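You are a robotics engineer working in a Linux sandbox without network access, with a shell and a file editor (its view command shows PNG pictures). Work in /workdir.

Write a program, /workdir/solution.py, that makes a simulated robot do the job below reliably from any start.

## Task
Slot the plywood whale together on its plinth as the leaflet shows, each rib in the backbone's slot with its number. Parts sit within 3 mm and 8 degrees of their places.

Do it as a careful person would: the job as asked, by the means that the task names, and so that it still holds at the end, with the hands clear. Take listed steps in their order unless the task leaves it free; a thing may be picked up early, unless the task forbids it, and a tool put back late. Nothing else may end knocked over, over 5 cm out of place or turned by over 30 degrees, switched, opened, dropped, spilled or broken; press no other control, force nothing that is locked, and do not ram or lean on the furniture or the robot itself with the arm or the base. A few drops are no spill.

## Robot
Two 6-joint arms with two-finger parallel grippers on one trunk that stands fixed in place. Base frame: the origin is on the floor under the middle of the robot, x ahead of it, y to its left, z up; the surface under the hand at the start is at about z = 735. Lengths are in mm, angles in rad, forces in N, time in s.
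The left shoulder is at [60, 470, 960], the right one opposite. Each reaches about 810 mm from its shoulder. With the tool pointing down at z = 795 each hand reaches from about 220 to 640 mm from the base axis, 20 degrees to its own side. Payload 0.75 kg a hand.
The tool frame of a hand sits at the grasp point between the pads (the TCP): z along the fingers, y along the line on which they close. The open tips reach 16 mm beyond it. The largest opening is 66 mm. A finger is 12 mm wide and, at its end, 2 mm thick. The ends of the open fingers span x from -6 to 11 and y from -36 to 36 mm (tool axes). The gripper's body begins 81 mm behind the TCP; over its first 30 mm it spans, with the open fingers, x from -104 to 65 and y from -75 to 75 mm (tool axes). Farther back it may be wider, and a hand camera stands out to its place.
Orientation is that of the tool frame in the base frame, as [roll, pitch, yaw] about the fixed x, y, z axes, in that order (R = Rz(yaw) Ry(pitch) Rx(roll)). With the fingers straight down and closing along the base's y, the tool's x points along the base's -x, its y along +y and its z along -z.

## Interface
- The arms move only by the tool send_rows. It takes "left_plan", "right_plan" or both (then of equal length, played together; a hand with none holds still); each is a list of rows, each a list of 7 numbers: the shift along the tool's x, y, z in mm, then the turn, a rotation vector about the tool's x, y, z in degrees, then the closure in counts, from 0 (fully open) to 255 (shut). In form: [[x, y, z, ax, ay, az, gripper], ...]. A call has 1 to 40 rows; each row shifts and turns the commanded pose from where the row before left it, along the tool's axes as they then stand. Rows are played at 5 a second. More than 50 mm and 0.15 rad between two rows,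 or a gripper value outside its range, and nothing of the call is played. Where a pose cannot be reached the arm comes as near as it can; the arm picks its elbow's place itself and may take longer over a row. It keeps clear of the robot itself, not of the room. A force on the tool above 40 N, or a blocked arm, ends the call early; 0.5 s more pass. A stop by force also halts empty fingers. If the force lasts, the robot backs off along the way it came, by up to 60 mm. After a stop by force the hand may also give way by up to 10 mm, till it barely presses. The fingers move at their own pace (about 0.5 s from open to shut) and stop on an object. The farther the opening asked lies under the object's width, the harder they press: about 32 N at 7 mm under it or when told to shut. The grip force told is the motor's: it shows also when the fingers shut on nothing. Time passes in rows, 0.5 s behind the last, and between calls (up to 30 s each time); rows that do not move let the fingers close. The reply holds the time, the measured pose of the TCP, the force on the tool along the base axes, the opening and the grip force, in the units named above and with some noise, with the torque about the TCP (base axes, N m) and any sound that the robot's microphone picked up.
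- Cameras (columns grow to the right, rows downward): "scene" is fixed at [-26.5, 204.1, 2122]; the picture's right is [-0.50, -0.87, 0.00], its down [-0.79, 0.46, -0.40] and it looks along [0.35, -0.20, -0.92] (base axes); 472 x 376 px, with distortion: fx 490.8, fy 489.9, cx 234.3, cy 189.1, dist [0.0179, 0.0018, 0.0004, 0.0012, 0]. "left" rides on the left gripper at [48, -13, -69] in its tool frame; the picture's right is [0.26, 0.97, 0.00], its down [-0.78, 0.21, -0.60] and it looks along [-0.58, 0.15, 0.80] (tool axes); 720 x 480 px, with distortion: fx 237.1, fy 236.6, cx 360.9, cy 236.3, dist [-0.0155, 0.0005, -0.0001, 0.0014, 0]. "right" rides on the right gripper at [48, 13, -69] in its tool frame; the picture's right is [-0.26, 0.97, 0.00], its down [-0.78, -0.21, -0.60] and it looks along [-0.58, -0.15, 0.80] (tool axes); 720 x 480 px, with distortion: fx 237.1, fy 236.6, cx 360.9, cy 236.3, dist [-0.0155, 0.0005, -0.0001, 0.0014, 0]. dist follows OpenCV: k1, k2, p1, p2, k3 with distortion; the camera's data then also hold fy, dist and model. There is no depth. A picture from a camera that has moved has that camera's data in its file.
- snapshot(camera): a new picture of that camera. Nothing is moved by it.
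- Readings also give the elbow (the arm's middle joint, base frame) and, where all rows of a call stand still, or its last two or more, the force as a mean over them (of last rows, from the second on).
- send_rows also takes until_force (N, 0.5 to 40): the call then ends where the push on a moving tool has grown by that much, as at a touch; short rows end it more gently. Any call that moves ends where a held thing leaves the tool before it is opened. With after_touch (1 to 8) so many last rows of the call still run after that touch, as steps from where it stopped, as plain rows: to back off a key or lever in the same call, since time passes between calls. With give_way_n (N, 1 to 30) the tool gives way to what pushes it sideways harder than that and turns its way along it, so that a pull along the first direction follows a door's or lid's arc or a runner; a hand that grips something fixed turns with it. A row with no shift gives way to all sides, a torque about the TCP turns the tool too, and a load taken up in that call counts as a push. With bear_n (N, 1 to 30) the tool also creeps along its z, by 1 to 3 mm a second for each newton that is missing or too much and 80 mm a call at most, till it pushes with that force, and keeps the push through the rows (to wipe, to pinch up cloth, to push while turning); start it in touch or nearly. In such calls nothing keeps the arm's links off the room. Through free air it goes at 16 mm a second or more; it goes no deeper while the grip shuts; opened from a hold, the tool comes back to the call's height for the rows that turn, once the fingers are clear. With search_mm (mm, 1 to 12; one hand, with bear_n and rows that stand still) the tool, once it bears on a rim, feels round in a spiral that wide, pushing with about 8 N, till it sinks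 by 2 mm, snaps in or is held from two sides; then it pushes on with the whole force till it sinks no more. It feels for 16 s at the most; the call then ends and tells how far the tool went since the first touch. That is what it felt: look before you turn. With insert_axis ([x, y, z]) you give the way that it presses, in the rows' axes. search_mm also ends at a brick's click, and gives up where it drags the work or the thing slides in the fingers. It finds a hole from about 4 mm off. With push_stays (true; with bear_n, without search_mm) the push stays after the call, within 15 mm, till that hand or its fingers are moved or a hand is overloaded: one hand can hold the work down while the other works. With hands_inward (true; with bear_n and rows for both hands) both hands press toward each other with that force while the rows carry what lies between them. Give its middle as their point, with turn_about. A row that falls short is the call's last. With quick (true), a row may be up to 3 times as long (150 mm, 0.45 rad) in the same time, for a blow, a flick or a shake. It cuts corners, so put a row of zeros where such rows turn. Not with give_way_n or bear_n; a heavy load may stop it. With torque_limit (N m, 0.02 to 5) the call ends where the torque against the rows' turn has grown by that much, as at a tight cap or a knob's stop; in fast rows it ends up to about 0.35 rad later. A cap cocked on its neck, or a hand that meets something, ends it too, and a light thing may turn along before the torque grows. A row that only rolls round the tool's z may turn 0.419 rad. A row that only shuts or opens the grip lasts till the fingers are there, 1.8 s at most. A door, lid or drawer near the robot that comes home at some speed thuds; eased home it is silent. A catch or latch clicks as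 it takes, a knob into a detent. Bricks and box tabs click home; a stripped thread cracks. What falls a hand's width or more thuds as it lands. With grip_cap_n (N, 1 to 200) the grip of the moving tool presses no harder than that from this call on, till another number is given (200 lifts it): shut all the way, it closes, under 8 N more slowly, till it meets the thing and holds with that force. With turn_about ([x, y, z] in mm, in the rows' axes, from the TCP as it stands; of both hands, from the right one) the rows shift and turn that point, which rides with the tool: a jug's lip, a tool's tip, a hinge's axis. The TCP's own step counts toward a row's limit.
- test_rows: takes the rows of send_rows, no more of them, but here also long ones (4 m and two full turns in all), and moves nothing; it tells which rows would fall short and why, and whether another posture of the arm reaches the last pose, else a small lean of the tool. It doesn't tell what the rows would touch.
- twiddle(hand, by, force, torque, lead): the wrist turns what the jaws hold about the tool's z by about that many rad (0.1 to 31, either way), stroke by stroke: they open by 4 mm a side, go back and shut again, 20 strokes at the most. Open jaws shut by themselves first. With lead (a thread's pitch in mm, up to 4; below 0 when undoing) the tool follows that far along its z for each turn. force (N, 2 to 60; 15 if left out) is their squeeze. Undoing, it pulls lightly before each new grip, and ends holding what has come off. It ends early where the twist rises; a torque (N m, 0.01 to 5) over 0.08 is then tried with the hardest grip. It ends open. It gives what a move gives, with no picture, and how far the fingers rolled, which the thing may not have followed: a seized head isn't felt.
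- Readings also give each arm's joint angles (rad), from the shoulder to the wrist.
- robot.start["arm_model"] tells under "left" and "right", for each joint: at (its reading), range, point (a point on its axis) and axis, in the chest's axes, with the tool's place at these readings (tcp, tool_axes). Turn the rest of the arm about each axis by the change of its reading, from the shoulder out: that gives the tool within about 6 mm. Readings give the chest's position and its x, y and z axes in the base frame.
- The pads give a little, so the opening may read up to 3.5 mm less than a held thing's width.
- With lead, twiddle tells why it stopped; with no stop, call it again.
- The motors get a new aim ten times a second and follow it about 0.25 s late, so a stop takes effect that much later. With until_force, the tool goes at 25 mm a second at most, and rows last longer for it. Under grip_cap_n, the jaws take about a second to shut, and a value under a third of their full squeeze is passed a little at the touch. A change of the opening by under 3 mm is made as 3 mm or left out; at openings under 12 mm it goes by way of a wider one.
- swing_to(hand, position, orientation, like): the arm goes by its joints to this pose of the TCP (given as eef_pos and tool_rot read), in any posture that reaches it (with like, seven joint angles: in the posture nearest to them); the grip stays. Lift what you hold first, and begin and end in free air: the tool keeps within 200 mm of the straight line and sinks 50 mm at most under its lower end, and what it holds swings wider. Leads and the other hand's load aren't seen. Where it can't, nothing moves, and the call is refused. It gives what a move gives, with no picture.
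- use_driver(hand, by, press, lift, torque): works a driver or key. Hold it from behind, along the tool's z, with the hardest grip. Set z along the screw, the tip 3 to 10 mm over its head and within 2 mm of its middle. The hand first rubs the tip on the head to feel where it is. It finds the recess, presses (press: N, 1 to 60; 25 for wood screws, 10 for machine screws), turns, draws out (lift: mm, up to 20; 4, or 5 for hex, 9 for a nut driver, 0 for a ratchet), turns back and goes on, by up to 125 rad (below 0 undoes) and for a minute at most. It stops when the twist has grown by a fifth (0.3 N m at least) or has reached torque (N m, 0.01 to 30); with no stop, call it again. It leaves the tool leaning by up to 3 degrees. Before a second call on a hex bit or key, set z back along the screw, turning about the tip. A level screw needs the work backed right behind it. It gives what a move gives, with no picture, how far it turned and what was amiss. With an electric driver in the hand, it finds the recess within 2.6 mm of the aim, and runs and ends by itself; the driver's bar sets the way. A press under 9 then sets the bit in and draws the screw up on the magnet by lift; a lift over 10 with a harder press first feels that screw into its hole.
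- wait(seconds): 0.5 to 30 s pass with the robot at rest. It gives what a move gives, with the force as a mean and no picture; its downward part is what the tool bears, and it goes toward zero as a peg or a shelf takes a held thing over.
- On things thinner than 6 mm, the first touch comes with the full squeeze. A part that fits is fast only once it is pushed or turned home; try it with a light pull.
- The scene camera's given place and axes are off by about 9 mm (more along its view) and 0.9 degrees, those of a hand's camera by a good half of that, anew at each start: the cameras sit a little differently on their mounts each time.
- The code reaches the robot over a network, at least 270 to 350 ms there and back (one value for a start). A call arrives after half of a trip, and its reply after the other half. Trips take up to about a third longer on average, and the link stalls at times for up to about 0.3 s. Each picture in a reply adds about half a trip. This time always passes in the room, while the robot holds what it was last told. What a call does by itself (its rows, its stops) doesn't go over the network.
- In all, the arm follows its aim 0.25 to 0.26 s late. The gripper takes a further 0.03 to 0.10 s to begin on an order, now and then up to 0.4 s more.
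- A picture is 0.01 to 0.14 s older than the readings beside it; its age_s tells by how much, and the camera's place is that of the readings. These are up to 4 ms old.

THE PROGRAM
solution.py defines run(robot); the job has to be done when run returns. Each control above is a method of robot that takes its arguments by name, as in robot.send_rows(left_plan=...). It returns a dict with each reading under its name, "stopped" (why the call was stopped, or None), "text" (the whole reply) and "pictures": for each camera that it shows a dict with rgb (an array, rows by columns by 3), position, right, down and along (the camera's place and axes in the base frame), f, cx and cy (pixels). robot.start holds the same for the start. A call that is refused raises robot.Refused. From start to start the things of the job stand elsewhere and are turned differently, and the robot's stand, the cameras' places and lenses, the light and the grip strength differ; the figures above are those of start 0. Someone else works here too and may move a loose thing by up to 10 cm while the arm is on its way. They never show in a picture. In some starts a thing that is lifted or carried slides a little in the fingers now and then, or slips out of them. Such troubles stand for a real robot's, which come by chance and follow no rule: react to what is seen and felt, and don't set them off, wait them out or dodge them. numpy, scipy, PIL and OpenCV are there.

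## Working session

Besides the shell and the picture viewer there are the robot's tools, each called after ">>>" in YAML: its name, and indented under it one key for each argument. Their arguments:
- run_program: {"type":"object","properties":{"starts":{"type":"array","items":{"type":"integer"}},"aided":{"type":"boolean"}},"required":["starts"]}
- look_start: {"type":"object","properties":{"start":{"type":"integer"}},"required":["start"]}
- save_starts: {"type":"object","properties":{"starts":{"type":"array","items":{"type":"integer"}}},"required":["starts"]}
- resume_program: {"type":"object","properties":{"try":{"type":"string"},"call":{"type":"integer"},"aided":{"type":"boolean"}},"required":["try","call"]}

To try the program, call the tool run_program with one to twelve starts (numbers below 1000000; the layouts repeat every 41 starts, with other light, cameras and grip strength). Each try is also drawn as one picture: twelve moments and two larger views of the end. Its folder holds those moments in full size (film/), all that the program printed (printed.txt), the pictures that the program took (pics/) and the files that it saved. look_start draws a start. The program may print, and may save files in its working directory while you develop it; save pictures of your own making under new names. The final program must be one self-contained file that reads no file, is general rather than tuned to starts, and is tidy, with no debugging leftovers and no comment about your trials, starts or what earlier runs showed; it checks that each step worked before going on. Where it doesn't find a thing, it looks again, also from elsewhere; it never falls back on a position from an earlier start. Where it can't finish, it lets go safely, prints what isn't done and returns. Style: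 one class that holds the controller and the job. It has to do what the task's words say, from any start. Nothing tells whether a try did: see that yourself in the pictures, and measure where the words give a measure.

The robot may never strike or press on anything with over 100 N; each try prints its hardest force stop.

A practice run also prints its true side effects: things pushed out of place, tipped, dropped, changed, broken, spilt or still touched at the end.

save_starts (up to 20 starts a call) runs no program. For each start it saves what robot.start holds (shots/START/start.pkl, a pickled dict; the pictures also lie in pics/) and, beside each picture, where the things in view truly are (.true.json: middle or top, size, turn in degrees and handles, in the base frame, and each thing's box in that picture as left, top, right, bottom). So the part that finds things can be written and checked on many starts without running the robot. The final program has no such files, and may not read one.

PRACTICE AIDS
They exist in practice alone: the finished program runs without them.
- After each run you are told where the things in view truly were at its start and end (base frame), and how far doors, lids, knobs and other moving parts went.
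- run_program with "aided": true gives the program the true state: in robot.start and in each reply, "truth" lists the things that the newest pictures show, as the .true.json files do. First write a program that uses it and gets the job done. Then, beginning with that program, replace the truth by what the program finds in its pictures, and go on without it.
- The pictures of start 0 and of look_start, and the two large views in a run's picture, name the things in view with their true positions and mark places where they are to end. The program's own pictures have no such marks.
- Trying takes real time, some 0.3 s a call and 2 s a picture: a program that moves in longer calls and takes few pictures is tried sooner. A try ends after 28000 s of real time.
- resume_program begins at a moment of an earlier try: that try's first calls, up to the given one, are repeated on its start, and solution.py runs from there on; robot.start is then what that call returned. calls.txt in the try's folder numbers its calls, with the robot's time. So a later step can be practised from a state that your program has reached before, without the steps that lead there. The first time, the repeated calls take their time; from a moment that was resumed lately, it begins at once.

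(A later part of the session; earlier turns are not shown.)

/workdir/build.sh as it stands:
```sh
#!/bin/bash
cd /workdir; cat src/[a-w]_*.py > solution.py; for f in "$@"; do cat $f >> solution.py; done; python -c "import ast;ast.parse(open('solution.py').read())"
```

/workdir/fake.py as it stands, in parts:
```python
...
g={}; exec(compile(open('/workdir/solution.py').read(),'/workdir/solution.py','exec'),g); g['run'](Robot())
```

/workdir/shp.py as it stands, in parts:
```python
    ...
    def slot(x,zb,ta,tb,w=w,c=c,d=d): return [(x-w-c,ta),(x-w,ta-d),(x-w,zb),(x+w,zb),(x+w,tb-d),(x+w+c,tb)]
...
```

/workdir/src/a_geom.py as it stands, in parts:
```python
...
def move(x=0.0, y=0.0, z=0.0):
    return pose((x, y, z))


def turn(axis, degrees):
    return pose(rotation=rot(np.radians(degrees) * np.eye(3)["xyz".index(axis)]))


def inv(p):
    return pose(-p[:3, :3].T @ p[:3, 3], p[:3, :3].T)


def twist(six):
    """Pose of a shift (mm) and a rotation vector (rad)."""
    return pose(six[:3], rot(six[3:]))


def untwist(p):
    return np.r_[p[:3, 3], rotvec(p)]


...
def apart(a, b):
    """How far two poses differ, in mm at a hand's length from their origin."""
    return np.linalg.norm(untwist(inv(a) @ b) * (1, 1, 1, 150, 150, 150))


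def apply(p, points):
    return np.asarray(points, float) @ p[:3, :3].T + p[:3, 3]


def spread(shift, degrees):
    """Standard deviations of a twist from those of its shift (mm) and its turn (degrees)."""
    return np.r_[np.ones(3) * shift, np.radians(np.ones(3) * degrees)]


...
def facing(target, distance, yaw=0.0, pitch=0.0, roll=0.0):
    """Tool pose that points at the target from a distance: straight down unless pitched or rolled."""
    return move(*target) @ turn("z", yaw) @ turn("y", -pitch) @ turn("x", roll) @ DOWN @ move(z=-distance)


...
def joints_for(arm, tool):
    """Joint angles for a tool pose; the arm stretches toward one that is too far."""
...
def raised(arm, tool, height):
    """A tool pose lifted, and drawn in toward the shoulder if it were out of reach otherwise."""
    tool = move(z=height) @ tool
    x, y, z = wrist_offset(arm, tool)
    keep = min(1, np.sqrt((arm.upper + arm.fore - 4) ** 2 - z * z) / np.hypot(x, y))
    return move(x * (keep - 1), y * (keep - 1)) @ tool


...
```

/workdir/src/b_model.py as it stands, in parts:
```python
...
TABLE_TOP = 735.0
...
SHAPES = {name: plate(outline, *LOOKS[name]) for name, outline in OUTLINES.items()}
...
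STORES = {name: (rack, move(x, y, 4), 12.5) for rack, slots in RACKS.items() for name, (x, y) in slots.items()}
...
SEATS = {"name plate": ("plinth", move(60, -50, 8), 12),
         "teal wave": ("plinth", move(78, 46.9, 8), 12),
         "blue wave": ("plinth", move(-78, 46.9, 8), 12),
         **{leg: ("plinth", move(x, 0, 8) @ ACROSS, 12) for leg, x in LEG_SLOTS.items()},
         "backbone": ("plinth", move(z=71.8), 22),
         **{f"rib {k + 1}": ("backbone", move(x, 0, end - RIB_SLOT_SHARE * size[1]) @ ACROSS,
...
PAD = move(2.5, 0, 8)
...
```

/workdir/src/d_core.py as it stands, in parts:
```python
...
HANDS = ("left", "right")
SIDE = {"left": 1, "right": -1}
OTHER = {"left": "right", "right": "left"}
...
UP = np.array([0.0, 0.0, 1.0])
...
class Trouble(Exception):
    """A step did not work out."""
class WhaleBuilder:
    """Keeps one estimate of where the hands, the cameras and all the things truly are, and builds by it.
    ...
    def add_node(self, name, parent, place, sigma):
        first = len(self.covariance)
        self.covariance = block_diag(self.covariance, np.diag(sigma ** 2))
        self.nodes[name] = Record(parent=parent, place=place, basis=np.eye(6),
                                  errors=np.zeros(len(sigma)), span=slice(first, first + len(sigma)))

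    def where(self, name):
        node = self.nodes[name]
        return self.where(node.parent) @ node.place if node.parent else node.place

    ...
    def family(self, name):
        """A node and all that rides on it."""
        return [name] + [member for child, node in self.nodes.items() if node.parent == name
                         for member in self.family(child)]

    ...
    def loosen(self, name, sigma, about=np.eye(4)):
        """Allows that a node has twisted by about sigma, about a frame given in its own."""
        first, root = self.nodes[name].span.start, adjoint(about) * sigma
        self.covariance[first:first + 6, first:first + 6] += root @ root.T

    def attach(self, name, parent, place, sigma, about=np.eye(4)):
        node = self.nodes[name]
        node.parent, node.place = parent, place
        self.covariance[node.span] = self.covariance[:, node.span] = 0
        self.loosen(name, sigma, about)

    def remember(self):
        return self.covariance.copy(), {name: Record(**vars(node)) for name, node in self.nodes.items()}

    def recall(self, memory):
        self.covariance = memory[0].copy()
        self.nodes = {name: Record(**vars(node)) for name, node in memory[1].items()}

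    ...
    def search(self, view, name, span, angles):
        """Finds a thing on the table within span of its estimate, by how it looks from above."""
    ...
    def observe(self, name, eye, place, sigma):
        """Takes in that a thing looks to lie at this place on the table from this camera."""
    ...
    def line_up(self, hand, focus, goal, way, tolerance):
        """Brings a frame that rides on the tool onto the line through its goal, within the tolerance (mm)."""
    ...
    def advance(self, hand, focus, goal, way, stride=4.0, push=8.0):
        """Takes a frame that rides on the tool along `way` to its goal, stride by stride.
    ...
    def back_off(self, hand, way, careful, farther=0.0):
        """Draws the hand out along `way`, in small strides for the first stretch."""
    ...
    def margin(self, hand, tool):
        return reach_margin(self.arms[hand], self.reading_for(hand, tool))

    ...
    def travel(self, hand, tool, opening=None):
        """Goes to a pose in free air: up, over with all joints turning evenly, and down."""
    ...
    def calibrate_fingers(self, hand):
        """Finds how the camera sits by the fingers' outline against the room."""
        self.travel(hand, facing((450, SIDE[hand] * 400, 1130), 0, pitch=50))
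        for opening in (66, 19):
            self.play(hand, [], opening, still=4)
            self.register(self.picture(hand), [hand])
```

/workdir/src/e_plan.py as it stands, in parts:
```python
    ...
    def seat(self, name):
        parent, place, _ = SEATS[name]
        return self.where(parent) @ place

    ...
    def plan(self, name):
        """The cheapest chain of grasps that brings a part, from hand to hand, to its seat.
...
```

```bash
cd /workdir && cat src/d_core.py
```

```text
# ---------------------------------------------------------------- the controller and the job

HANDS = ("left", "right")
SIDE = {"left": 1, "right": -1}
OTHER = {"left": "right", "right": "left"}
GRIP_COUNTS = ((0, 8.0, 18.9, 34.9, 49.9, 65.9), (255, 225, 180, 120, 60, 0))
BACKLASH = np.array([0.0015, 0.009, 0.0035, 0.0015, 0.002, 0.001])
UP = np.array([0.0, 0.0, 1.0])
HAND_OVER_COST = 8.0


class Trouble(Exception):
    """A step did not work out."""


class WhaleBuilder:
    """Keeps one estimate of where the hands, the cameras and all the things truly are, and builds by it.

    Each of them is a node with a place in its parent's frame. All their errors share one
    covariance, and every picture narrows it.
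    """

    def __init__(self, robot):
        self.robot = robot
        self.nodes, self.arms, self.covariance = {}, {}, np.zeros((0, 0))
        start = robot.start
        chest = pose(start["chest position"], np.transpose(start["chest axes"]))
        for hand in HANDS:
            reading = self.reading_in(start, hand)
            arm = self.arms[hand] = arm_geometry(start["arm_model"][hand], chest)
            arm.command, arm.reading, arm.grip, arm.trend, arm.grasp = reading, reading, 0, np.zeros(6), None
            self.add_node(hand, None, reading, ARM_ERRORS)
            self.add_node(hand + " camera", hand, inv(reading) @ make_view(start["pictures"][hand]).pose,
                          spread((4, 4, 6), 0.5))
        self.add_node("scene camera", None, make_view(start["pictures"]["scene"]).pose, spread((9, 9, 15), 0.9))
        self.add_node("trunk", None, chest, np.zeros(6))
        self.take_readings(start)

    # ------------------------------------------------------------ where things are

    def add_node(self, name, parent, place, sigma):
        first = len(self.covariance)
        self.covariance = block_diag(self.covariance, np.diag(sigma ** 2))
        self.nodes[name] = Record(parent=parent, place=place, basis=np.eye(6),
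                                  errors=np.zeros(len(sigma)), span=slice(first, first + len(sigma)))

    def where(self, name):
        node = self.nodes[name]
        return self.where(node.parent) @ node.place if node.parent else node.place

    def slopes(self, name):
        """How a node twists, in the base frame, with each of the errors."""
        node = self.nodes[name]
        slopes = self.slopes(node.parent) if node.parent else np.zeros((6, len(self.covariance)))
        slopes[:, node.span] += adjoint(self.where(name)) @ node.basis
        return slopes

    def family(self, name):
        """A node and all that rides on it."""
        return [name] + [member for child, node in self.nodes.items() if node.parent == name
                         for member in self.family(child)]

    def correct(self, errors):
        for node in self.nodes.values():
            node.errors = node.errors + errors[node.span]
            node.place = node.place @ twist(node.basis @ errors[node.span])
        for hand, arm in self.arms.items():
            self.nodes[hand].place = self.tool_for(hand, arm.reading)

    def loosen(self, name, sigma, about=np.eye(4)):
        """Allows that a node has twisted by about sigma, about a frame given in its own."""
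        first, root = self.nodes[name].span.start, adjoint(about) * sigma
        self.covariance[first:first + 6, first:first + 6] += root @ root.T

    def attach(self, name, parent, place, sigma, about=np.eye(4)):
        node = self.nodes[name]
        node.parent, node.place = parent, place
        self.covariance[node.span] = self.covariance[:, node.span] = 0
        self.loosen(name, sigma, about)

    def remember(self):
        return self.covariance.copy(), {name: Record(**vars(node)) for name, node in self.nodes.items()}

    def recall(self, memory):
        self.covariance = memory[0].copy()
        self.nodes = {name: Record(**vars(node)) for name, node in memory[1].items()}

    @staticmethod
    def reading_in(reply, hand):
        return pose(reply[hand + "_eef_pos"], Rotation.from_euler("xyz", reply[hand + "_tool_rot"]).as_matrix())

    def take_readings(self, reply):
        for hand, arm in self.arms.items():
            reading, node = self.reading_in(reply, hand), self.nodes[hand]
            self.loosen(hand, spread(0.5, 0.2) * np.sqrt(min(apart(arm.reading, reading) / 150, 1)))
            arm.reading, arm.opening = reading, reply[hand + "_opening"]
            node.place, node.basis = true_tool(arm, reading, node.errors)

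    def tool_for(self, hand, reading):
        return true_tool(self.arms[hand], reading, self.nodes[hand].errors)[0]

    def reading_for(self, hand, tool):
        """What the arm reads when its tool is truly at this pose."""
        reading = tool
        for _ in range(3):
            reading = reading @ inv(self.tool_for(hand, reading)) @ tool
        return reading

    # ------------------------------------------------------------ looking

    def picture(self, camera):
        view = make_view(self.robot.snapshot(camera=camera)["pictures"][camera])
        view.eye, view.palette = camera + " camera", PALETTE
        return view

    def bodies(self, view, wanted):
        """All that may show in a view, as (name of its node, mesh, pose)."""
        bodies = [(name, SHAPES[name], self.where(name)) for name in self.nodes if name in SHAPES and name != "leaflet"]
        for hand, arm in self.arms.items():
            own = view.eye in self.family(hand)
            solids = jaws(arm.opening, hand in wanted) if own else hand_solids(arm.opening)
            bodies += [(hand, shape, self.where(hand) @ place) for shape, place in solids]
        return bodies

    def register(self, view, wanted):
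        """Corrects the estimate by the edges of the wanted things; tells how many of each one's were met."""
        def relative(name, place):
            return adjoint(inv(place)) @ (self.slopes(name) - self.slopes(view.eye))

        scale = np.array([1, 1, 1, 60, 60, 60])[:, None]
        seen = np.vstack([scale * relative(name, self.where(name)) for name in wanted])
        variances, directions = np.linalg.eigh(seen @ self.covariance @ seen.T)
        free = variances > 0.02 ** 2
        gain = self.covariance @ seen.T @ directions[:, free] / np.sqrt(variances[free])
        state, reach = np.zeros(free.sum()), 60
        while True:
            bodies, eye = self.bodies(view, wanted), inv(self.where(view.eye))
            chosen = [k for k, body in enumerate(bodies) if body[0] in wanted]
            samples = refine(view, [(shape, eye @ place) for _, shape, place in bodies], chosen,
                             {k: relative(bodies[k][0], bodies[k][2]) @ gain for k in chosen}, state, reach)
            self.correct(gain @ (samples.state - state))
            if samples.reach <= 3:
                break
            state, reach = samples.state, 12 if samples.reach > 20 else 6 if samples.reach > 7 else 3
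        self.covariance -= gain @ (np.eye(len(state)) - np.linalg.inv(samples.info)) @ gain.T
        samples.names = np.array([body[0] for body in bodies])[samples.body]
        return samples

    def search(self, view, name, span, angles):
        """Finds a thing on the table within span of its estimate, by how it looks from above."""
        eye, start, score = self.where(view.eye), self.where(name), 0
        bodies = [(SHAPES[member], self.where(member)) for member in self.family(name)]
        points = np.vstack([apply(inv(level(start, 0)) @ place, shape.points) for shape, place in bodies])
        middle = level(start, 0) @ move(*(points[:, :2].min(0) + points[:, :2].max(0)) / 2, np.median(points[:, 2]))
        cell = max(1.5, np.linalg.norm(middle[:3, 3] - eye[:3, 3]) / view.focal[0])
        shift = np.eye(4)
        for span, angles in ((span, angles), (15, np.arange(-6, 6.1, 1.5))):
            score, step = best_match(view, eye, [(shape, shift @ place) for shape, place in bodies],
                                     shift @ middle, span, angles, cell)
            shift = step @ shift
        return score, shift @ start

    def observe(self, name, eye, place, sigma):
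        """Takes in that a thing looks to lie at this place on the table from this camera."""
        rows = [0, 1, 5]
        for _ in range(2):
            now = self.where(name)
            seen = (adjoint(inv(now)) @ (self.slopes(name) - self.slopes(eye)))[rows]
            gain = self.covariance @ seen.T @ np.linalg.inv(seen @ self.covariance @ seen.T + np.diag(sigma[rows] ** 2))
            relative = inv(self.where(eye)) @ place
            self.correct(gain @ untwist(inv(now) @ place)[rows])
            place = self.where(eye) @ relative
        self.covariance -= gain @ seen @ self.covariance

    # ------------------------------------------------------------ moving

    def play(self, hand, commands, opening=None, pace=30.0, still=2):
        """Sends the commanded pose through these poses, by at most `pace` mm a row."""
        arm, poses = self.arms[hand], []
        if opening is not None:
            arm.grip = int(round(np.interp(opening, *GRIP_COUNTS)))
        last = arm.command
        for goal in commands:
            step = untwist(inv(last) @ goal)
            count = int(np.ceil(max(np.linalg.norm(step[:3]) / pace, np.linalg.norm(step[3:]) / min(0.13, pace / 100))))
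            poses += [between(last, goal, (k + 1) / count) for k in range(count)]
            arm.trend = np.clip(arm.trend + (joints_for(arm, goal) - joints_for(arm, last)) / BACKLASH, -1, 1)
            last = goal
        poses += [last] * still
        for first in range(0, len(poses), 40):
            rows = []
            for goal in poses[first:first + 40]:
                step = untwist(inv(arm.command) @ goal)
                rows.append([*step[:3].tolist(), *np.degrees(step[3:]).tolist(), arm.grip])
                arm.command = goal
            reply = self.robot.send_rows(**{hand + "_plan": rows})
            self.take_readings(reply)
            if reply["stopped"] or "out of reach" in reply["text"]:
                arm.command = arm.reading
                raise Trouble(f"the {hand} arm stopped short")

    def steer(self, hand, tool, pace=6.0):
        """Moves the command on by what the arm lacks of a true pose, and through the play of joints that turn back."""
        arm = self.arms[hand]
        lack = joints_for(arm, self.reading_for(hand, tool)) - joints_for(arm, arm.reading)
        play = (np.clip(arm.trend + lack / 0.003, -1, 1) - arm.trend) * BACKLASH
        self.play(hand, [tool_at(arm, joints_for(arm, arm.command) + lack + play)], pace=pace)

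    def line_up(self, hand, focus, goal, way, tolerance):
        """Brings a frame that rides on the tool onto the line through its goal, within the tolerance (mm)."""
        for _ in range(6):
            now = self.where(hand) @ focus
            miss = goal[:3, 3] - now[:3, 3]
            along = miss @ way
            if max(np.linalg.norm(miss - along * way), -along / 2, np.degrees(np.linalg.norm(rotvec(inv(now) @ goal)))) < tolerance:
                return
            self.steer(hand, move(*(-max(along, 0) * 0.6 * way)) @ between(now, goal, 0.75) @ inv(focus))

    def advance(self, hand, focus, goal, way, stride=4.0, push=8.0):
        """Takes a frame that rides on the tool along `way` to its goal, stride by stride.

        It ends early once the command has run `push` mm farther than the arm; gives that strain.
        """
        strain = 0.0
        for _ in range(60):
            now = self.where(hand) @ focus
            miss = goal[:3, 3] - now[:3, 3]
            step = min(miss @ way, stride)
            if step < 0.8 or strain > push:
                break
            aside = miss - (miss @ way) * way
            aim = pose(now[:3, 3] + step * way + 0.6 * aside, between(now, goal, 0.3)[:3, :3])
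            self.steer(hand, aim @ inv(focus), max(stride / 2, 2.5))
            strain = max(0.0, strain + step - ((self.where(hand) @ focus)[:3, 3] - now[:3, 3]) @ way)
        return strain

    def back_off(self, hand, way, careful, farther=0.0):
        """Draws the hand out along `way`, in small strides for the first stretch."""
        start = self.where(hand)
        strain = self.advance(hand, PAD, move(*(careful * way)) @ start @ PAD, way, 5, 16)
        if strain > 16:
            raise Trouble(f"the {hand} hand is held back")
        if farther:
            self.steer(hand, raised(self.arms[hand], move(*((careful + farther) * way)) @ start, 0), 15)

    def margin(self, hand, tool):
        return reach_margin(self.arms[hand], self.reading_for(hand, tool))

    def obstacles(self, hand, ignore=()):
        """What a hand may run into: points on all edges, and the big convex things."""
        names = [name for name in self.nodes if name in SHAPES and name not in [*ignore, *self.family(hand)]]
        points = [apply(self.where(name), EDGE_POINTS[name]) for name in names]
        other = OTHER[hand]
        if other not in ignore:
            points.append(apply(self.where(other), hand_points(self.arms[other].opening)))
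        return np.vstack(points), [(SHAPES[name], self.where(name)) for name in names if name in CONVEX]

    def load(self, hand):
        """The hand's solids, and boxes round what it holds."""
        return hand_solids(self.arms[hand].opening) + [(bounding_box(SHAPES[name]), self.nodes[name].place)
                                                       for name in self.family(hand) if name in SHAPES]

    @staticmethod
    def clearance(solids, tool, obstacles):
        """How far solids that ride on the tool stay from the table and the obstacles."""
        points, convex = obstacles
        points = apply(inv(tool), points[np.linalg.norm(points - tool[:3, 3], axis=1) < 420])
        corners = np.vstack([apply(tool @ place, shape.points) for shape, place in solids])
        return min(corners[:, 2].min() - TABLE_TOP,
                   *[gap(shape, apply(inv(place), points)) for shape, place in solids],
                   *[gap(shape, apply(inv(place), corners)) for shape, place in convex])

    def travel(self, hand, tool, opening=None):
        """Goes to a pose in free air: up, over with all joints turning evenly, and down."""
        arm, solids, obstacles = self.arms[hand], self.load(hand), self.obstacles(hand)
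        ends = arm.command, self.reading_for(hand, tool)
        routes = []
        for height in (0, 30, 60, 100, 150, 220):
            top = min(end[2, 3] for end in ends) + height
            start, goal = [raised(arm, end, max(top - end[2, 3], 0)) for end in ends]
            first, last = joints_for(arm, start), joints_for(arm, goal)
            path = [between(ends[0], start, 0.5),
                    *[tool_at(arm, joints) for joints in np.linspace(first, last, int(abs(last - first).max() / 0.08) + 6)],
                    between(goal, ends[1], 0.5), ends[1]]
            room = min(self.clearance(solids, self.tool_for(hand, step), obstacles)
                       + max(0, 25 - min(apart(step, end) for end in ends) / 2) for step in path)
            routes.append((room, path))
            if room > 30:
                break
        room, path = max(routes, key=lambda route: route[0])
        if room < 15:
            raise Trouble(f"the {hand} hand finds no free way")
        self.play(hand, path, opening, 40)

    def calibrate_fingers(self, hand):
        """Finds how the camera sits by the fingers' outline against the room."""
        self.travel(hand, facing((450, SIDE[hand] * 400, 1130), 0, pitch=50))
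        for opening in (66, 19):
            self.play(hand, [], opening, still=4)
            self.register(self.picture(hand), [hand])
```

```bash
cd /workdir && cat src/e_plan.py src/f_job.py src/x_log.py; cat old/e_job1.py; cat pl.py; cat fake.py
```

```text
    # ------------------------------------------------------------ planning

    def seat(self, name):
        parent, place, _ = SEATS[name]
        return self.where(parent) @ place

    def efforts(self, hand, name, grasps, place, lift, most_slack):
        """What it costs the hand to work with each grasp when the part is at this place; infinite where it cannot."""
        obstacles, costs = self.obstacles(hand, [name, OTHER[hand]]), np.full(len(grasps), np.inf)
        for k, grasp in enumerate(grasps):
            tool = place @ grasp.tool
            if tool[2, 2] > -0.2 or reach_margin(self.arms[hand], tool) < -30:
                continue
            reach = min(self.margin(hand, move(z=z) @ tool) for z in (0, lift))
            if reach > 0:
                room = self.clearance(hand_solids(grasp.width + min(grasp.slack, most_slack)), tool, obstacles)
                if room > 1.5:
                    costs[k] = 12 / (reach + 2) + 6 / room
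        return costs

    def meeting(self, grasps):
        """A place in the air where each hand can hold a part by its grasp, or None."""
        left, right = grasps["left"], grasps["right"]
        if left.tool[:3, 2] @ right.tool[:3, 2] > 0.35:
            return None
        for a, b in ((left, right), (right, left)):
            points = apply(inv(a.tool) @ b.tool, hand_points(b.width + min(b.slack, 12)))
            if any(gap(shape, apply(inv(place), points)) < 6 for shape, place in hand_solids(a.width + min(a.slack, 12))):
                return None
        directions = [right.tool[:3, 2] - left.tool[:3, 2], right.tool[:3, 2] + left.tool[:3, 2] + 1e-3 * left.tool[:3, 0]]
        middle, places = (left.tool[:3, 3] + right.tool[:3, 3]) / 2, []
        for pitch in (0, 25, 50, 75, 100):
            for skew in (0, -25, 25):
                aim = (turn("z", skew) @ turn("y", -pitch))[:3, :3]
                rotation = Rotation.align_vectors([aim[:, 1], -aim[:, 2]], directions, [np.inf, 1])[0].as_matrix()
                place = pose((350 + pitch, 0, 960), rotation) @ move(*-middle)
                places.append((min(self.margin(hand, place @ grasps[hand].tool @ move(z=z))
                                   for hand in HANDS for z in (0, -60)), place))
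        reach, place = max(places, key=lambda entry: entry[0])
        return place if reach > 8 else None

    def plan(self, name):
        """The cheapest chain of grasps that brings a part, from hand to hand, to its seat.

        Gives the chain as (hand, grasp, place of the hand-over), and how the part is turned in its seat.
        """
        grasps, holder, queue = GRASPS[name], self.nodes[name].parent, []
        if holder in HANDS:
            grasps = [Record(**{**vars(self.arms[holder].grasp), "tool": inv(self.nodes[name].place)}), *grasps]
            queue.append((0, 0, ((holder, 0),)))
        else:
            for hand in HANDS:
                for k, cost in enumerate(self.efforts(hand, name, grasps, self.where(name), 25, 16)):
                    if cost < np.inf:
                        heappush(queue, (0, cost + grasps[k].cost, ((hand, k),)))
        turns = [np.eye(4)] if name in ("backbone", "fluke", "name plate") else [np.eye(4), turn("z", 180)]
        seating = {hand: np.array([self.efforts(hand, name, grasps, self.seat(name) @ turned, SEATS[name][2] + 8, 7)
                                   for turned in turns]) for hand in HANDS}
        best, reached = (np.inf, None), {}
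        while queue and queue[0][0] < best[0]:
            _, cost, chain = heappop(queue)
            hand, k = chain[-1]
            if (hand, k) in reached:
                continue
            place = self.meeting({h: grasps[j] for h, j in chain[-2:]}) if len(chain) > 1 else np.eye(4)
            if place is None:
                continue
            reached[hand, k] = place
            best = min(best, (cost + seating[hand][:, k].min(), chain), key=lambda entry: entry[0])
            for j, onward in enumerate(seating[OTHER[hand]].min(0)):
                total = cost + HAND_OVER_COST + grasps[j].cost
                if len(chain) < 4 and total < best[0]:
                    heappush(queue, (total + min(onward, HAND_OVER_COST), total, (*chain, (OTHER[hand], j))))
        if best[1] is None:
            raise Trouble(f"no hand can bring the {name} to its seat")
        hand, k = best[1][-1]
        self.plan_cost = best[0]
        return [(h, grasps[j], reached[h, j]) for h, j in best[1]], turns[seating[hand][:, k].argmin()]

    # ------------------------------------------------------------ the job

    @staticmethod
    def play_of(name):
        if name == "fluke":
            return spread((1, 0.3, 1), (0.5, 2, 0.5))
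        if name == "backbone":
            return spread((1, 0.2, 0.3), (0.7, 0.15, 0.15))
        return spread((0.3, 0.15, 0.2), (0.7, 0.4, 0.25))


import pickle, os, re
np.set_printoptions(precision=2, suppress=True, linewidth=200)
def say(*a): print(*a, file=open('log.txt', 'a'))
def deg(p): t = untwist(p); return np.r_[t[:3], np.degrees(t[3:])]
class Dev(WhaleBuilder):
    n = 0
    def picture(self, camera, tag=''):
        v = super().picture(camera); v.n = self.n; self.n += 1; v.tag = tag; self.last_view = v
        self.dump(v); return v
    def dump(self, v):
        d = dict(vars(v)); d['rgb'] = cv2.imencode('.png', v.rgb.astype('u1'))[1]
        d['where'] = {n: self.where(n) for n in self.nodes}; d['opening'] = {h: a.opening for h, a in self.arms.items()}
        pickle.dump(d, open(f'view_{v.n:03d}.pkl', 'wb'))
    def register(self, view, wanted):
        view.before = getattr(view, 'before', None) or (self.remember(), {h: Record(**vars(a)) for h, a in self.arms.items()}, list(wanted))
        before = {n: inv(self.where(view.eye)) @ self.where(n) for n in wanted}
        s = super().register(view, wanted)
        say('  reg', view.n, view.eye, ' '.join(f'{n}:{s.hit[s.names == n].sum()}/{(s.names == n).sum()}' for n in wanted if (s.names == n).any()),
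            'moved', deg(inv(before[wanted[0]]) @ inv(self.where(view.eye)) @ self.where(wanted[0])))
        self.dump(view); return s
    def play(self, hand, commands, *a, **k):
        r = super().play(hand, commands, *a, **k); arm = self.arms[hand]
        say(hand[0], 't', r['t'], 'at', np.round(self.where(hand)[:3, 3], 1), 'lag', np.round(1000 * (joints_for(arm, arm.reading) - joints_for(arm, arm.command))).astype(int),
            'F', r[hand + '_wrist_force'], 'op', arm.opening, r['stopped'] or '', [l[:200] for l in r['text'].split('\n') if not re.match('(t:|left_|right_|left joints allow|right joints allow|chest|stops so|hardest|stopped|truth)', l)] or '')
        return r

    def lag(self, hand):
        arm = self.arms[hand]
        return joints_for(arm, arm.reading) - joints_for(arm, arm.command)

    def come_in(self, hand, tool, way):
        """Backs off and comes to a pose along `way`, so that every joint's friction lags it as it did before."""
        arm = self.arms[hand]
        goal = joints_for(arm, self.reading_for(hand, tool))
        off = joints_for(arm, self.reading_for(hand, move(*(-12 * way)) @ tool)) - goal
        off = np.copysign(np.maximum(abs(off) * 1.5, JOINT_SLACK), off)
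        self.play(hand, [tool_at(arm, goal - arm.lag_up + off)])
        arm.lag_up = self.lag(hand)
        self.play(hand, [tool_at(arm, goal - arm.lag_down + off * share) for share in (0.6, 0.3, 0.1, 0)], still=2)
        arm.lag_down = self.lag(hand)

    def slide(self, hand, tools, lag, **options):
        """Goes straight through true tool poses, allowing for the given lag."""
        return self.play(hand, [self.command_for(hand, tool, lag) for tool in tools], **options)

    # ------------------------------------------------------------ the job

    def station(self, name):
        parent = self.nodes[name].parent
        return self.station(parent) if parent else name

    def look(self, hand, *stations):
        wanted = [name for station in (*stations, hand) for name in self.family(station) if name in SHAPES]
        for name in wanted:
            if self.nodes[name].parent:
                self.loosen(name, spread(0.05, 0.05))
        return self.register(self.picture(hand), wanted)

    def survey(self):
        """Finds the plinth, the racks and the rest of the kit from above."""
        for hand in HANDS:
            self.calibrate_fingers(hand)
            self.park(hand)
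        view = self.picture("scene")
        flat = spread((1, 1, 0), (0, 0, 1))
        for name, guess, span, angle in (("plinth", None, 220, 25), ("rest", (20, 135), 100, 20),
                                         ("block", (70, -140), 150, 40), ("leaflet", (0, 210), 140, 25),
                                         ("left rack", (-370, 50), 170, 40), ("right rack", (380, 50), 170, 40)):
            place = self.where("plinth") @ move(*guess) if guess else move(460, 20, TABLE_TOP) @ turn("z", -90)
            self.add_node(name, None, place, flat * spread(span, angle))
            for part, (store, spot, _) in STORES.items():
                if store == name:
                    self.add_node(part, name, spot, self.play_of(part))
            score, place = self.search(view, name, span, np.arange(-angle, angle + 1, 5))
            self.observe(name, view.eye, place, spread(4, 2))
            say('found', name, round(score, 2), deg(place))
        for hand in HANDS:
            side = SIDE[hand]
            for k, (yaw, pitch) in enumerate(((-30, 20), (-60, 15), (-90, 30), (0, 30))):
                self.view_from(hand, apply(self.where("plinth"), (-side * 70, 0, 20)), 170 if k == 0 else 130, side * yaw, pitch)
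                self.look(hand, "plinth")
            rack = hand + " rack"
            self.view_from(hand, apply(self.where(rack), (0, 0, 30)), 170, 0, 5)
            self.look(hand, rack)
            self.park(hand)

    def view_from(self, hand, target, distance, yaw, pitch):
        tools = [facing(target, distance, yaw, pitch + more) for more in (0, 10, -10, 20, -20, 30)]
        self.travel(hand, next((tool for tool in tools if self.margin(hand, tool) > 0), tools[0]), 66)

    def park(self, hand):
        self.travel(hand, facing((300, SIDE[hand] * 560, 1000), 0))

    @staticmethod
    def play_of(name):
        if name == "fluke":
            return spread((1, 0.3, 1), (0.5, 2, 0.5))
        if name == "backbone":
            return spread((1, 0.2, 0.3), (0.7, 0.15, 0.15))
        return spread((0.3, 0.15, 0.2), (0.7, 0.4, 0.25))

    def seat(self, name):
        parent, place, _ = SEATS[name]
        return self.where(parent) @ place

    def effort(self, hand, tool, opening, lift, obstacles):
        """A cost for working at this tool pose, or None where the arm or the room does not allow it."""
        reach = min(self.margin(hand, move(z=z) @ tool) for z in (0, lift))
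        if reach < 0:
            return None
        room = min(self.clearance(hand_solids(opening), move(z=z) @ tool, obstacles) for z in (0, 12))
        return None if room < 2 else 6 / (reach + 3) + 6 / room

    def options(self, hand, name, place, margin, lift):
        """The costs of a part's grasps when it is at this place."""
        obstacles = self.obstacles(hand, [name])
        costs = [self.effort(hand, place @ grasp.tool, grasp.width + margin, lift, obstacles) for grasp in GRASPS[name]]
        return np.array([np.inf if cost is None else cost for cost in costs])

    def plan(self, name):
        grasps, here, seat = GRASPS[name], self.where(name), self.seat(name)
        turns = [np.eye(4)] if name in ("backbone", "fluke", "name plate") else [np.eye(4), turn("z", 180)]
        base = np.array([grasp.cost for grasp in grasps])
        plans = []
        for hand in HANDS:
            taking = self.options(hand, name, here, 16, 35)
            for turned in turns:
                total = base + taking + self.options(hand, name, seat @ turned, 8, SEATS[name][2] + 20)
                plans.append((total.min(), hand, grasps[total.argmin()], turned))
        return min(plans, key=lambda plan: plan[0])

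    def miss(self, hand, tool):
        """How far the tool is off a pose: the shift at its pads (base axes) and the turn (degrees)."""
        now = self.where(hand)
        return (now @ PAD)[:3, 3] - (tool @ PAD)[:3, 3], np.degrees(rotvec(now @ inv(tool)))

    def take(self, hand, name, grasp, askew=0):
        arm, station, down = self.arms[hand], self.station(name), np.array([0, 0, -1.0])
        def goal():
            return self.where(name) @ grasp.tool @ PAD @ turn("x", askew) @ inv(PAD)
        self.travel(hand, raised(arm, goal(), 70), grasp.width + 22)
        self.look(hand, station)
        self.come_in(hand, move(z=30) @ goal(), down)
        self.look(hand, station)
        for _ in range(3):
            self.come_in(hand, move(z=8) @ goal(), down)
            self.slide(hand, [goal()], arm.lag_down, pace=4, still=2)
            self.look(hand, station)
            shift, turned = self.miss(hand, goal())
            say('   take miss', shift, turned)
            if np.linalg.norm(shift) < 1.2:
                break
        self.play(hand, [], 0, still=3)
        off = untwist(inv(self.where(hand) @ PAD) @ self.where(name) @ grasp.tool @ PAD) * (1, 0, 1, 0, 1, 0)
        place = PAD @ twist(off) @ inv(grasp.tool @ PAD)
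        self.attach(name, hand, place, spread((1, 0.25, 1), (0.6, 2, 0.5)), inv(place) @ PAD)
        self.loosen(station, spread((0.5, 0.5, 0), (0, 0, 0.2)))
        start = self.where(hand)
        self.slide(hand, [start, move(z=STORES[name][2] + 8) @ start], arm.lag_up, pace=5)
        say('   lift miss', *self.miss(hand, move(z=STORES[name][2] + 8) @ start))
        self.slide(hand, [raised(arm, start, 70)], arm.lag_up)
        self.look(hand, station)
        say('   in hand', deg(inv(PAD) @ self.nodes[name].place @ grasp.tool @ PAD))

    def set_in(self, hand, name, turned):
        arm, down, (parent, spot, depth) = self.arms[hand], np.array([0, 0, -1.0]), SEATS[name]
        def goal(height):
            return move(z=height) @ self.seat(name) @ turned @ inv(self.nodes[name].place)
        def off(height):
            return deg(inv(move(z=height) @ self.seat(name) @ turned) @ self.where(name))
        self.travel(hand, raised(arm, goal(depth), 50))
        self.look(hand, "plinth")
        self.come_in(hand, goal(depth + 15), down)
        self.look(hand, "plinth")
        for _ in range(5):
            self.come_in(hand, goal(depth + 3), down)
            self.look(hand, "plinth")
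            error = off(depth + 3); say('   hover miss', error)
            if abs(error[:2]).max() < 0.6:
                break
        for height in (depth - 5, depth / 2 - 3, -4):
            self.slide(hand, [goal(height)], arm.lag_down, pace=3, still=2)
            say('   down', height, off(0))
        self.loosen(name, spread((0.7, 0.1, 0.7), (0.3, 1, 0.3)), inv(self.nodes[name].place) @ PAD)
        self.loosen("plinth", spread((0.5, 0.5, 0), (0, 0, 0.2)))
        self.look(hand, "plinth")
        say('   seated', off(0))
        start = self.where(hand)
        self.slide(hand, [start], (arm.lag_down + arm.lag_up) / 2)
        self.play(hand, [], arm.opening + 12, still=3)
        self.attach(name, parent, spot @ turned, self.play_of(name) * 2)
        self.slide(hand, [start, move(z=25) @ start], arm.lag_up, pace=6)
        self.slide(hand, [raised(arm, start, 70)], arm.lag_up, opening=40)
        self.look(hand, "plinth")
        say('   placed', deg(inv(spot @ turned) @ self.nodes[name].place))
from dev import *
import time
W=pickle.load(open('worlds.pkl','rb'))
class R: pass
def world(s):
    r=R(); r.start=start(s); b=WhaleBuilder(r)
    for n,p in W[s].items():
        if n=='leaflet': p=W[s]['rest']@move(0,28)
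        b.add_node(n,None,level(p,735),np.zeros(6))
    for part,(store,spot,_) in STORES.items(): b.add_node(part,store,spot,np.zeros(6))
    return b
def gname(g):
    p=g.tool@PAD; z=p[:3,2]
    return ('F%d'%round(np.degrees(np.arctan2(-z[0],-z[2]))) if g.width==6 else 'E%d'%round(np.degrees(np.arctan2(z[1],-z[2]))))+'@%d,%d'%(p[0,3],p[2,3])
if __name__=='__main__':
    if len(sys.argv)<2: print({n:len(g) for n,g in GRASPS.items()})
    for s in map(int,sys.argv[1:]):
        b=world(s); t=time.time(); out=[]
        for name in SEATS:
            try:
                chain,turned=b.plan(name)
                if b.plan_cost>5 or len(chain)>1: out.append(f"{name}[{b.plan_cost:.0f}] "+'>'.join(h[0]+gname(g) for h,g,_ in chain))
            except Trouble as e: out.append('!!!'+name); turned=np.eye(4)
            b.nodes[name].parent=SEATS[name][0]; b.nodes[name].place=SEATS[name][1]@turned
        print(s,round(time.time()-t),' | '.join(out),flush=True)
"""Offline smoke test: a robot that follows its rows exactly and returns the start pictures."""
import pickle,sys,os,numpy as np
from scipy.spatial.transform import Rotation as R
os.makedirs('/tmp/fk',exist_ok=True); os.chdir('/tmp/fk'); os.system('rm -f /tmp/fk/*')
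st=pickle.load(open(f'/workdir/shots/{sys.argv[1]}/start.pkl','rb'))
import json; st['truth']=json.load(open(f'/workdir/shots/{sys.argv[1]}/pics/000_scene.true.json'))['things']
class Robot:
    Refused=Exception; start=st
    def __init__(s): s.r=dict(st); s.r.update(stopped=None,text='')
    def send_rows(s,left_plan=None,right_plan=None,**k):
        for h,pl in(('left',left_plan),('right',right_plan)):
            for row in pl or []:
                assert np.linalg.norm(row[:3])<=50 and np.linalg.norm(row[3:6])<=8.59 and len(pl)<=40
                Q=R.from_euler('xyz',s.r[h+'_tool_rot']); s.r[h+'_eef_pos']=s.r[h+'_eef_pos']+Q.apply(row[:3]); s.r[h+'_tool_rot']=(Q*R.from_rotvec(row[3:6],degrees=True)).as_euler('xyz')
        return dict(s.r)
    def snapshot(s,camera): return dict(pictures={camera:st['pictures'][camera]})
g={}; exec(compile(open('/workdir/solution.py').read(),'/workdir/solution.py','exec'),g); g['run'](Robot())
```

```bash
cd /workdir && export OMP_NUM_THREADS=1 && (python pl.py 0 2 3 4 5 9 12 13 14 15 17 18 19 > /tmp/pl.txt 2>&1 &) ; cat dev.py; ls runs runs/010 runs/010/* | head -60
```

```text
import sys
from lib import *
exec(''.join(open(f).read() for f in sorted(glob.glob('/workdir/src/[a-w]_*.py'))))
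np.set_printoptions(precision=2,suppress=True,linewidth=170)
_o=open('/workdir/old/dev1.py').read(); exec(_o[_o.index('def V('):_o.index('def calib_mount')].replace("getattr(s,'support',np.ones(len(P)))","getattr(s,'support',getattr(s,'hit',np.ones(len(P))))")); exec(_o[_o.index('def shape_ba'):])
def rundir(run): return glob.glob(f'/workdir/runs/{run:03d}_*' if isinstance(run,int) else f'/workdir/runs/{run}')[0]
def LV(run,n):
    v=Record(**pickle.load(open(f'{rundir(run)}/view_{n:03d}.pkl','rb'))); v.rgb=cv2.imdecode(v.rgb,1).astype('f4'); v.palette=PALETTE; v.cam=v.where[v.eye]; return v
def show(v,gamma=.8,flip=True):
    im=(255*(v.rgb/255)**gamma).astype('u1'); im=np.ascontiguousarray(im[::-1,::-1] if flip and 'scene' not in v.eye else im); cv2.putText(im,str(v.n),(6,22),0,.7,(0,255,0),2); return im
def deg(p): t = untwist(p); return np.r_[t[:3], np.degrees(t[3:])]
def fitpart(v,name,place,shape=None,sig=spread(6,3),extra=(),reaches=(30,12,6,3,3)):
    """6-dof fit of one mesh; place: model->camera"""
    shape=shape or SHAPES[name]; c=move(*shape.points.mean(0)); gain=adjoint(c)*sig; state=np.zeros(6)
    for r in reaches:
        s=refine(v,[(shape,place)]+list(extra),[0],{0:gain},state,r); place=place@twist(gain@(s.state-state)); state=s.state
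    return place,s
runs:
002_start1
003_start0
005_start0
006_start0
006_start14
006_start8
007_start0
008_start2
009_start2
009_start6
010_start8
011_start3
011_start8
012_start3ls: cannot access 'runs/010': No such file or directory
ls: cannot access 'runs/010/*': No such file or directory
```

```bash
cd /workdir && cat > src/f_job.py <<'EOF'
    # ------------------------------------------------------------ finding the kit

    @staticmethod
    def play_of(name):
        """How loosely a part sits in a slot."""
        if name == "fluke":
            return spread((1, 0.3, 1), (0.5, 2, 0.5))
        if name == "backbone":
            return spread((1, 0.2, 0.3), (0.7, 0.15, 0.15))
        return spread((0.3, 0.15, 0.2), (0.7, 0.4, 0.25))

    def station(self, name):
        parent = self.nodes[name].parent
        return self.station(parent) if parent else name

    def shapes_on(self, name):
        return [member for member in self.family(name) if member in SHAPES]

    def allow_for(self, name, size):
        """Allows that a thing has been pushed over the table, or has slid in the fingers, by about `size` mm."""
        node = self.nodes[name]
        if node.parent in HANDS:
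            self.loosen(name, spread((1, 0.05, 1), (0.2, 2, 0.2)) * size, inv(node.place) @ PAD)
        else:
            self.loosen(name, spread((1, 1, 0), (0, 0, 0.4)) * size)

    def look(self, hand, *stations):
        """Corrects the estimate by a picture from a hand; tries a wider fit where a thing is not met as expected."""
        things = [name for root in (*stations, hand) for name in (self.shapes_on(root)[:1])]
        wanted = [name for thing in things for name in self.shapes_on(thing)]
        for name in wanted:
            if self.nodes[name].parent:
                self.loosen(name, spread(0.05, 0.05))

        def share(samples, thing):
            hits = samples.hit[np.isin(samples.names, self.shapes_on(thing))]
            return (hits.sum() + 4) / (len(hits) + 6)

        view, before = self.picture(hand), self.remember()
        best = self.register(view, wanted)
        for size in (3, 10):
            doubtful = [thing for thing in things if share(best, thing) < 0.55]
            if not doubtful:
                break
            kept = self.remember()
            self.recall(before)
            for thing in doubtful:
                self.allow_for(thing, size)
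            again = self.register(view, wanted)
            if sum(share(again, thing) - share(best, thing) for thing in things) > 0.12:
                best = again
            else:
                self.recall(kept)
        for thing in things:
            if share(best, thing) < 0.35 and thing in stations:
                self.recall(before)
                raise Lost(thing)
        return best

    def park(self, hand):
        tool = facing((300, SIDE[hand] * 560, 1000), 0)
        if apart(self.where(hand), tool) > 50:
            self.travel(hand, tool)

    def view_from(self, hand, target, distance, yaw, pitch):
        tools = [facing(target, distance, yaw, pitch + more) for more in (0, 10, -10, 20, -20, 30)]
        self.park(OTHER[hand])
        self.travel(hand, next((tool for tool in tools if self.margin(hand, tool) > 0), tools[0]), 66)

    def survey(self):
        """Finds the plinth, the racks and the rest of the kit from above, and then from near by."""
        for hand in HANDS:
            self.calibrate_fingers(hand)
            self.park(hand)
        view = self.picture("scene")
        for name, (guess, span, angle) in STATIONS.items():
            place = self.where("plinth") @ move(*guess) if guess else move(460, 20, TABLE_TOP) @ turn("z", -90)
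            self.add_node(name, None, place, spread((span, span, 0), (0, 0, angle)))
            for part, (store, spot, _) in STORES.items():
                if store == name:
                    self.add_node(part, name, spot, self.play_of(part))
            score, place = self.search(view, name, span, np.arange(-angle, angle + 1, 5))
            self.observe(name, view.eye, place, spread(4, 2))
            say('found', name, round(score, 2), deg(place))
        self.add_node("leaflet", None, self.where("rest") @ move(0, 28), np.zeros(6))
        for hand in HANDS:
            side = SIDE[hand]
            for distance, yaw, pitch in ((170, -30, 20), (130, -60, 15), (130, -90, 30), (130, 0, 30)):
                self.view_from(hand, apply(self.where("plinth"), (-side * 70, 0, 20)), distance, side * yaw, pitch)
                self.look(hand, "plinth")
            self.view_from(hand, apply(self.where(hand + " rack"), (0, 0, 30)), 170, 0, 5)
            self.look(hand, hand + " rack")

    # ------------------------------------------------------------ handling a part

    def holds(self, hand):
        arm = self.arms[hand]
        return arm.grasp is not None and -max(3, arm.grasp.width / 6) < arm.opening - arm.grasp.width < 3

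    def grip(self, hand, name, grasp, way):
        """Comes in along `way`, looking, shuts the fingers on a part and checks that they have it."""
        def goal(back):
            return move(*(-back * way)) @ self.where(name) @ grasp.tool @ PAD

        arm, station = self.arms[hand], self.station(name)
        for back, stride, tolerance in ((28, 14, 1.5), (0, 6, min(1.0, grasp.slack / 4))):
            self.look(hand, station)
            self.line_up(hand, PAD, goal(back), way, tolerance if back == 0 else 4)
            if self.advance(hand, PAD, goal(back), way, stride, 12) > 12:
                raise Trouble(f"the fingers do not get to the {name}")
        self.look(hand, station)
        self.line_up(hand, PAD, goal(0), way, 1.0)
        say('   grip miss', deg(inv(goal(0)) @ self.where(hand) @ PAD))
        arm.grasp = grasp
        self.play(hand, [], 0, still=3)
        if not self.holds(hand):
            raise Trouble(f"the fingers have missed the {name}")
        place = PAD @ twist(untwist(inv(self.where(hand) @ PAD) @ goal(0)) * (1, 0, 1, 0, 1, 0)) @ inv(grasp.tool @ PAD)
        sigma = spread((1, 0.25, 1), (0.6, 2, 0.5)) if grasp.width < 7 else spread((1, 0.7, 1), (2.5, 2, 2))
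        self.attach(name, hand, place, sigma, inv(place) @ PAD)

    def let_go(self, hand, way):
        """Opens the fingers a little and draws the hand out along `way`."""
        arm = self.arms[hand]
        grasp, arm.grasp = arm.grasp, None
        self.play(hand, [], grasp.width + min(grasp.slack, 8), still=3)
        self.back_off(hand, way, 26, 50)

    def pick(self, hand, name, grasp):
        station, depth = self.station(name), SEATS[name][2] if self.station(name) == "plinth" else STORES[name][2]
        self.park(OTHER[hand])
        self.travel(hand, raised(self.arms[hand], self.where(name) @ grasp.tool, 85), grasp.width + min(grasp.slack, 16))
        self.grip(hand, name, grasp, -UP)
        self.allow_for(station, 0.5)
        self.back_off(hand, UP, depth + 8, 55)
        self.check_load(hand, name, station)

    def check_load(self, hand, name, *stations):
        if not self.holds(hand):
            raise Trouble(f"the {name} has slipped out of the fingers")
        self.look(hand, *stations)
        say('   in hand', deg(inv(PAD) @ self.nodes[name].place @ self.arms[hand].grasp.tool @ PAD))

    def hand_over(self, hand, name, grasp, place):
        """Passes a part to this hand from the other, at a place in the air."""
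        giver = OTHER[hand]
        self.park(hand)
        self.travel(giver, place @ inv(self.nodes[name].place))
        self.check_load(giver, name)
        tool = self.where(name) @ grasp.tool
        self.travel(hand, tool @ move(z=-60), grasp.width + min(grasp.slack, 12))
        self.grip(hand, name, grasp, tool[:3, 2])
        self.let_go(giver, -self.where(giver)[:3, 2])
        self.park(giver)
        self.check_load(hand, name)

    def set_in(self, hand, name, turned):
        """Lowers a part into its seat, a little aside each time that it catches on the rim, and lets go."""
        def goal(height, aside=(0, 0)):
            return move(*aside, height) @ self.seat(name) @ turned

        def held():
            return self.nodes[name].place

        arm, (parent, spot, depth) = self.arms[hand], SEATS[name]
        self.park(OTHER[hand])
        self.travel(hand, raised(arm, goal(depth) @ inv(held()), 70))
        self.check_load(hand, name, "plinth")
        self.line_up(hand, held(), goal(depth + 20), -UP, 4)
        self.advance(hand, held(), goal(depth + 20), -UP, 14)
        for aside in ((0, 0), (0, 0), (1.5, 0), (-1.5, 0), (0, 1.5), (0, -1.5)):
            self.check_load(hand, name, "plinth")
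            self.line_up(hand, held(), goal(depth + 5, aside), -UP, 1.2)
            self.advance(hand, held(), goal(depth + 5, aside), -UP, 6)
            self.check_load(hand, name, "plinth")
            self.line_up(hand, held(), goal(depth + 3, aside), -UP, 0.7)
            say('   hover miss', deg(inv(goal(depth + 4)) @ self.where(name)))
            strain = self.advance(hand, held(), goal(-12, aside), -UP)
            self.allow_for(name, 0.7)
            self.allow_for("plinth", 0.5)
            self.check_load(hand, name, "plinth")
            say('   seated', deg(inv(goal(0)) @ self.where(name)), 'strain', strain)
            height = self.where(name)[2, 3] - goal(0)[2, 3]
            self.ease(hand, strain)
            if abs(height) < 2.5:
                break
            self.back_off(hand, UP, depth + 15 - height)
        else:
            raise Trouble(f"the {name} does not go into its seat")
        self.attach(name, parent, spot @ turned, self.play_of(name) * 2)
        self.let_go(hand, UP)
        self.look(hand, "plinth")
        say('   placed', deg(inv(spot @ turned) @ self.nodes[name].place))

    def ease(self, hand, strain):
        """Takes back a push from above; the joints' play stays as it is."""
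        arm = self.arms[hand]
        trend = arm.trend
        self.play(hand, [move(z=0.8 * strain) @ arm.command], pace=6)
        arm.trend = trend

    def install(self, name):
        chain, turned = self.plan(name)
        say('=====', name, [(h, deg(g.tool @ PAD), g.width) for h, g, _ in chain])
        if self.nodes[name].parent not in HANDS:
            self.pick(chain[0][0], name, chain[0][1])
        for hand, grasp, place in chain[1:]:
            self.hand_over(hand, name, grasp, place)
        self.set_in(chain[-1][0], name, turned)

    def build(self):
        self.survey()
        for name in SEATS:
            self.install(name)
        for hand in HANDS:
            self.park(hand)


def run(robot):
    WhaleBuilder(robot).build()
EOF
python - <<'EOF'
import re
p='/workdir/src/d_core.py'; s=open(p).read()
s=s.replace('''    """A step did not work out."""
''','''    """A step did not work out."""


class Lost(Trouble):
    """A thing is not where it was last seen."""
''')
s=s.replace('''HAND_OVER_COST = 8.0
''','''HAND_OVER_COST = 8.0

# What stands on the table: about where (seen from the plinth), how far from there (mm) and how much turned (degrees).
STATIONS = {"plinth": (None, 220, 25), "rest": ((20, 135), 100, 20), "block": ((70, -140), 150, 40),
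            "left rack": ((-370, 50), 170, 40), "right rack": ((380, 50), 170, 40)}
''')
open(p,'w').write(s)
EOF
cat > src/x_log.py <<'EOF'


import pickle, os, re, traceback
np.set_printoptions(precision=2, suppress=True, linewidth=250)
def say(*a): print(*a, file=open('log.txt', 'a'))
def deg(p): t = untwist(p); return np.r_[t[:3], np.degrees(t[3:])]
class Dev(WhaleBuilder):
    n = 0
    def picture(self, camera, tag=''):
        v = super().picture(camera); v.n = self.n; self.n += 1; v.tag = tag; self.last_view = v
        self.dump(v); return v
    def dump(self, v):
        d = dict(vars(v)); d['rgb'] = cv2.imencode('.png', v.rgb.astype('u1'))[1]
        d['where'] = {n: self.where(n) for n in self.nodes}; d['opening'] = {h: a.opening for h, a in self.arms.items()}
        pickle.dump(d, open(f'view_{v.n:03d}.pkl', 'wb'))
    def register(self, view, wanted):
        view.before = getattr(view, 'before', None) or (self.remember(), {h: Record(**vars(a)) for h, a in self.arms.items()}, list(wanted))
        before = {n: inv(self.where(view.eye)) @ self.where(n) for n in wanted}
        s = super().register(view, wanted)
        say('  reg', view.n, view.eye, ' '.join(f'{n.replace(" ", "")}:{s.hit[s.names == n].sum()}/{(s.names == n).sum()}' for n in wanted if (s.names == n).any()),
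            'moved', deg(inv(before[wanted[0]]) @ inv(self.where(view.eye)) @ self.where(wanted[0])))
        return s
    def look(self, *a, **k):
        try: return super().look(*a, **k)
        finally: self.dump(self.last_view)
    def take_readings(self, reply):
        self.reply = reply; super().take_readings(reply)
    def play(self, hand, commands, *a, **k):
        try: super().play(hand, commands, *a, **k)
        finally:
            r = self.reply; arm = self.arms[hand]
            say(hand[0], 't', r['t'], 'at', np.round(self.where(hand)[:3, 3], 1), 'lag', np.round(1000 * (joints_for(arm, arm.reading) - joints_for(arm, arm.command))).astype(int),
                'F', r[hand + '_wrist_force'], 'op', arm.opening, r['stopped'] or '', [l[:200] for l in r['text'].split('\n') if not re.match('(t:|left_|right_|left joints allow|right joints allow|chest|stops so|hardest|stopped|truth)', l)] or '')
def _trace(name):
    def f(self, *a, **k):
        say(' >', name, *[x for x in a if isinstance(x, (str, int, float))])
        try: return getattr(WhaleBuilder, name)(self, *a, **k)
        except Trouble as e:
            if not getattr(e, 'said', 0): say('!! TROUBLE in', name, type(e).__name__, e); e.said = 1
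            raise
    setattr(Dev, name, f)
for _n in 'line_up advance back_off travel grip let_go pick hand_over set_in install'.split(): _trace(_n)
def run(robot):
    b = Dev(robot)
    try: b.build()
    except Exception as e:
        say(traceback.format_exc()); print('EXC', repr(e))
        for c in ('scene', 'left', 'right'): b.picture(c)
EOF
./build.sh src/x_log.py; export OMP_NUM_THREADS=1; timeout 300 python fake.py 8; grep -v "^[lr] t" /tmp/fk/log.txt | tail -40 | cut -c1-220; cat /tmp/pl.txt
```

```text
EXC Lost('plinth')
 > travel left
  reg 0 left camera left:170/171 moved [ 1.99  0.24 -1.39  0.26  0.03 -0.01]
  reg 1 left camera left:169/171 moved [ 0.01  0.02 -0.02  0.06 -0.    0.03]
 > travel left
 > travel right
  reg 2 right camera right:152/154 moved [ 4.19 -0.37 -3.14 -0.37  0.62 -0.13]
  reg 3 right camera right:151/152 moved [ 0.03 -0.03 -0.05 -0.12  0.06 -0.07]
 > travel right
found plinth 0.83 [382.77  10.24 735.     0.     0.   -85.  ]
found rest 0.84 [515.21  55.21 735.    -0.    -0.   -90.01]
found block 0.81 [227.1  -70.03 735.     0.     0.   -85.03]
found left rack 0.69 [414.04 423.98 735.    -0.    -0.   -90.03]
found right rack 0.7 [ 420.87 -339.72  735.      0.      0.    -83.53]
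 > travel left 66
  reg 5 left camera plinth:38/442 moved [14.41 15.35  6.94  3.77  0.44 -5.32]
  reg 5 left camera plinth:36/444 moved [14.7  13.49 11.44  3.42 -0.69 -5.65]
  reg 5 left camera plinth:32/437 moved [  9.89  23.96   5.72   4.57   1.31 -10.32]
Traceback (most recent call last):
  File "/workdir/solution.py", line 1392, in run
    try: b.build()
         ~~~~~~~^^
  File "/workdir/solution.py", line 1339, in build
    self.survey()
    ~~~~~~~~~~~^^
  File "/workdir/solution.py", line 1217, in survey
    self.look(hand, "plinth")
    ~~~~~~~~~^^^^^^^^^^^^^^^^
  File "/workdir/solution.py", line 1371, in look
    try: return super().look(*a, **k)
                ~~~~~~~~~~~~^^^^^^^^^
  File "/workdir/solution.py", line 1184, in look
    raise Lost(thing)
Lost: plinth

0 27 rib 9[5] rE0@0,30 | rib 10[5] rE0@0,27 | rib 11[6] rE0@0,24 | rib 12[6] rE0@0,32
2 26 blue wave[6] lF-15@-48,27 | rib 9[5] rE0@0,30 | rib 10[5] rE-12@0,27 | rib 11[6] rF-45@-9,29 | rib 12[6] rE-12@0,32
```

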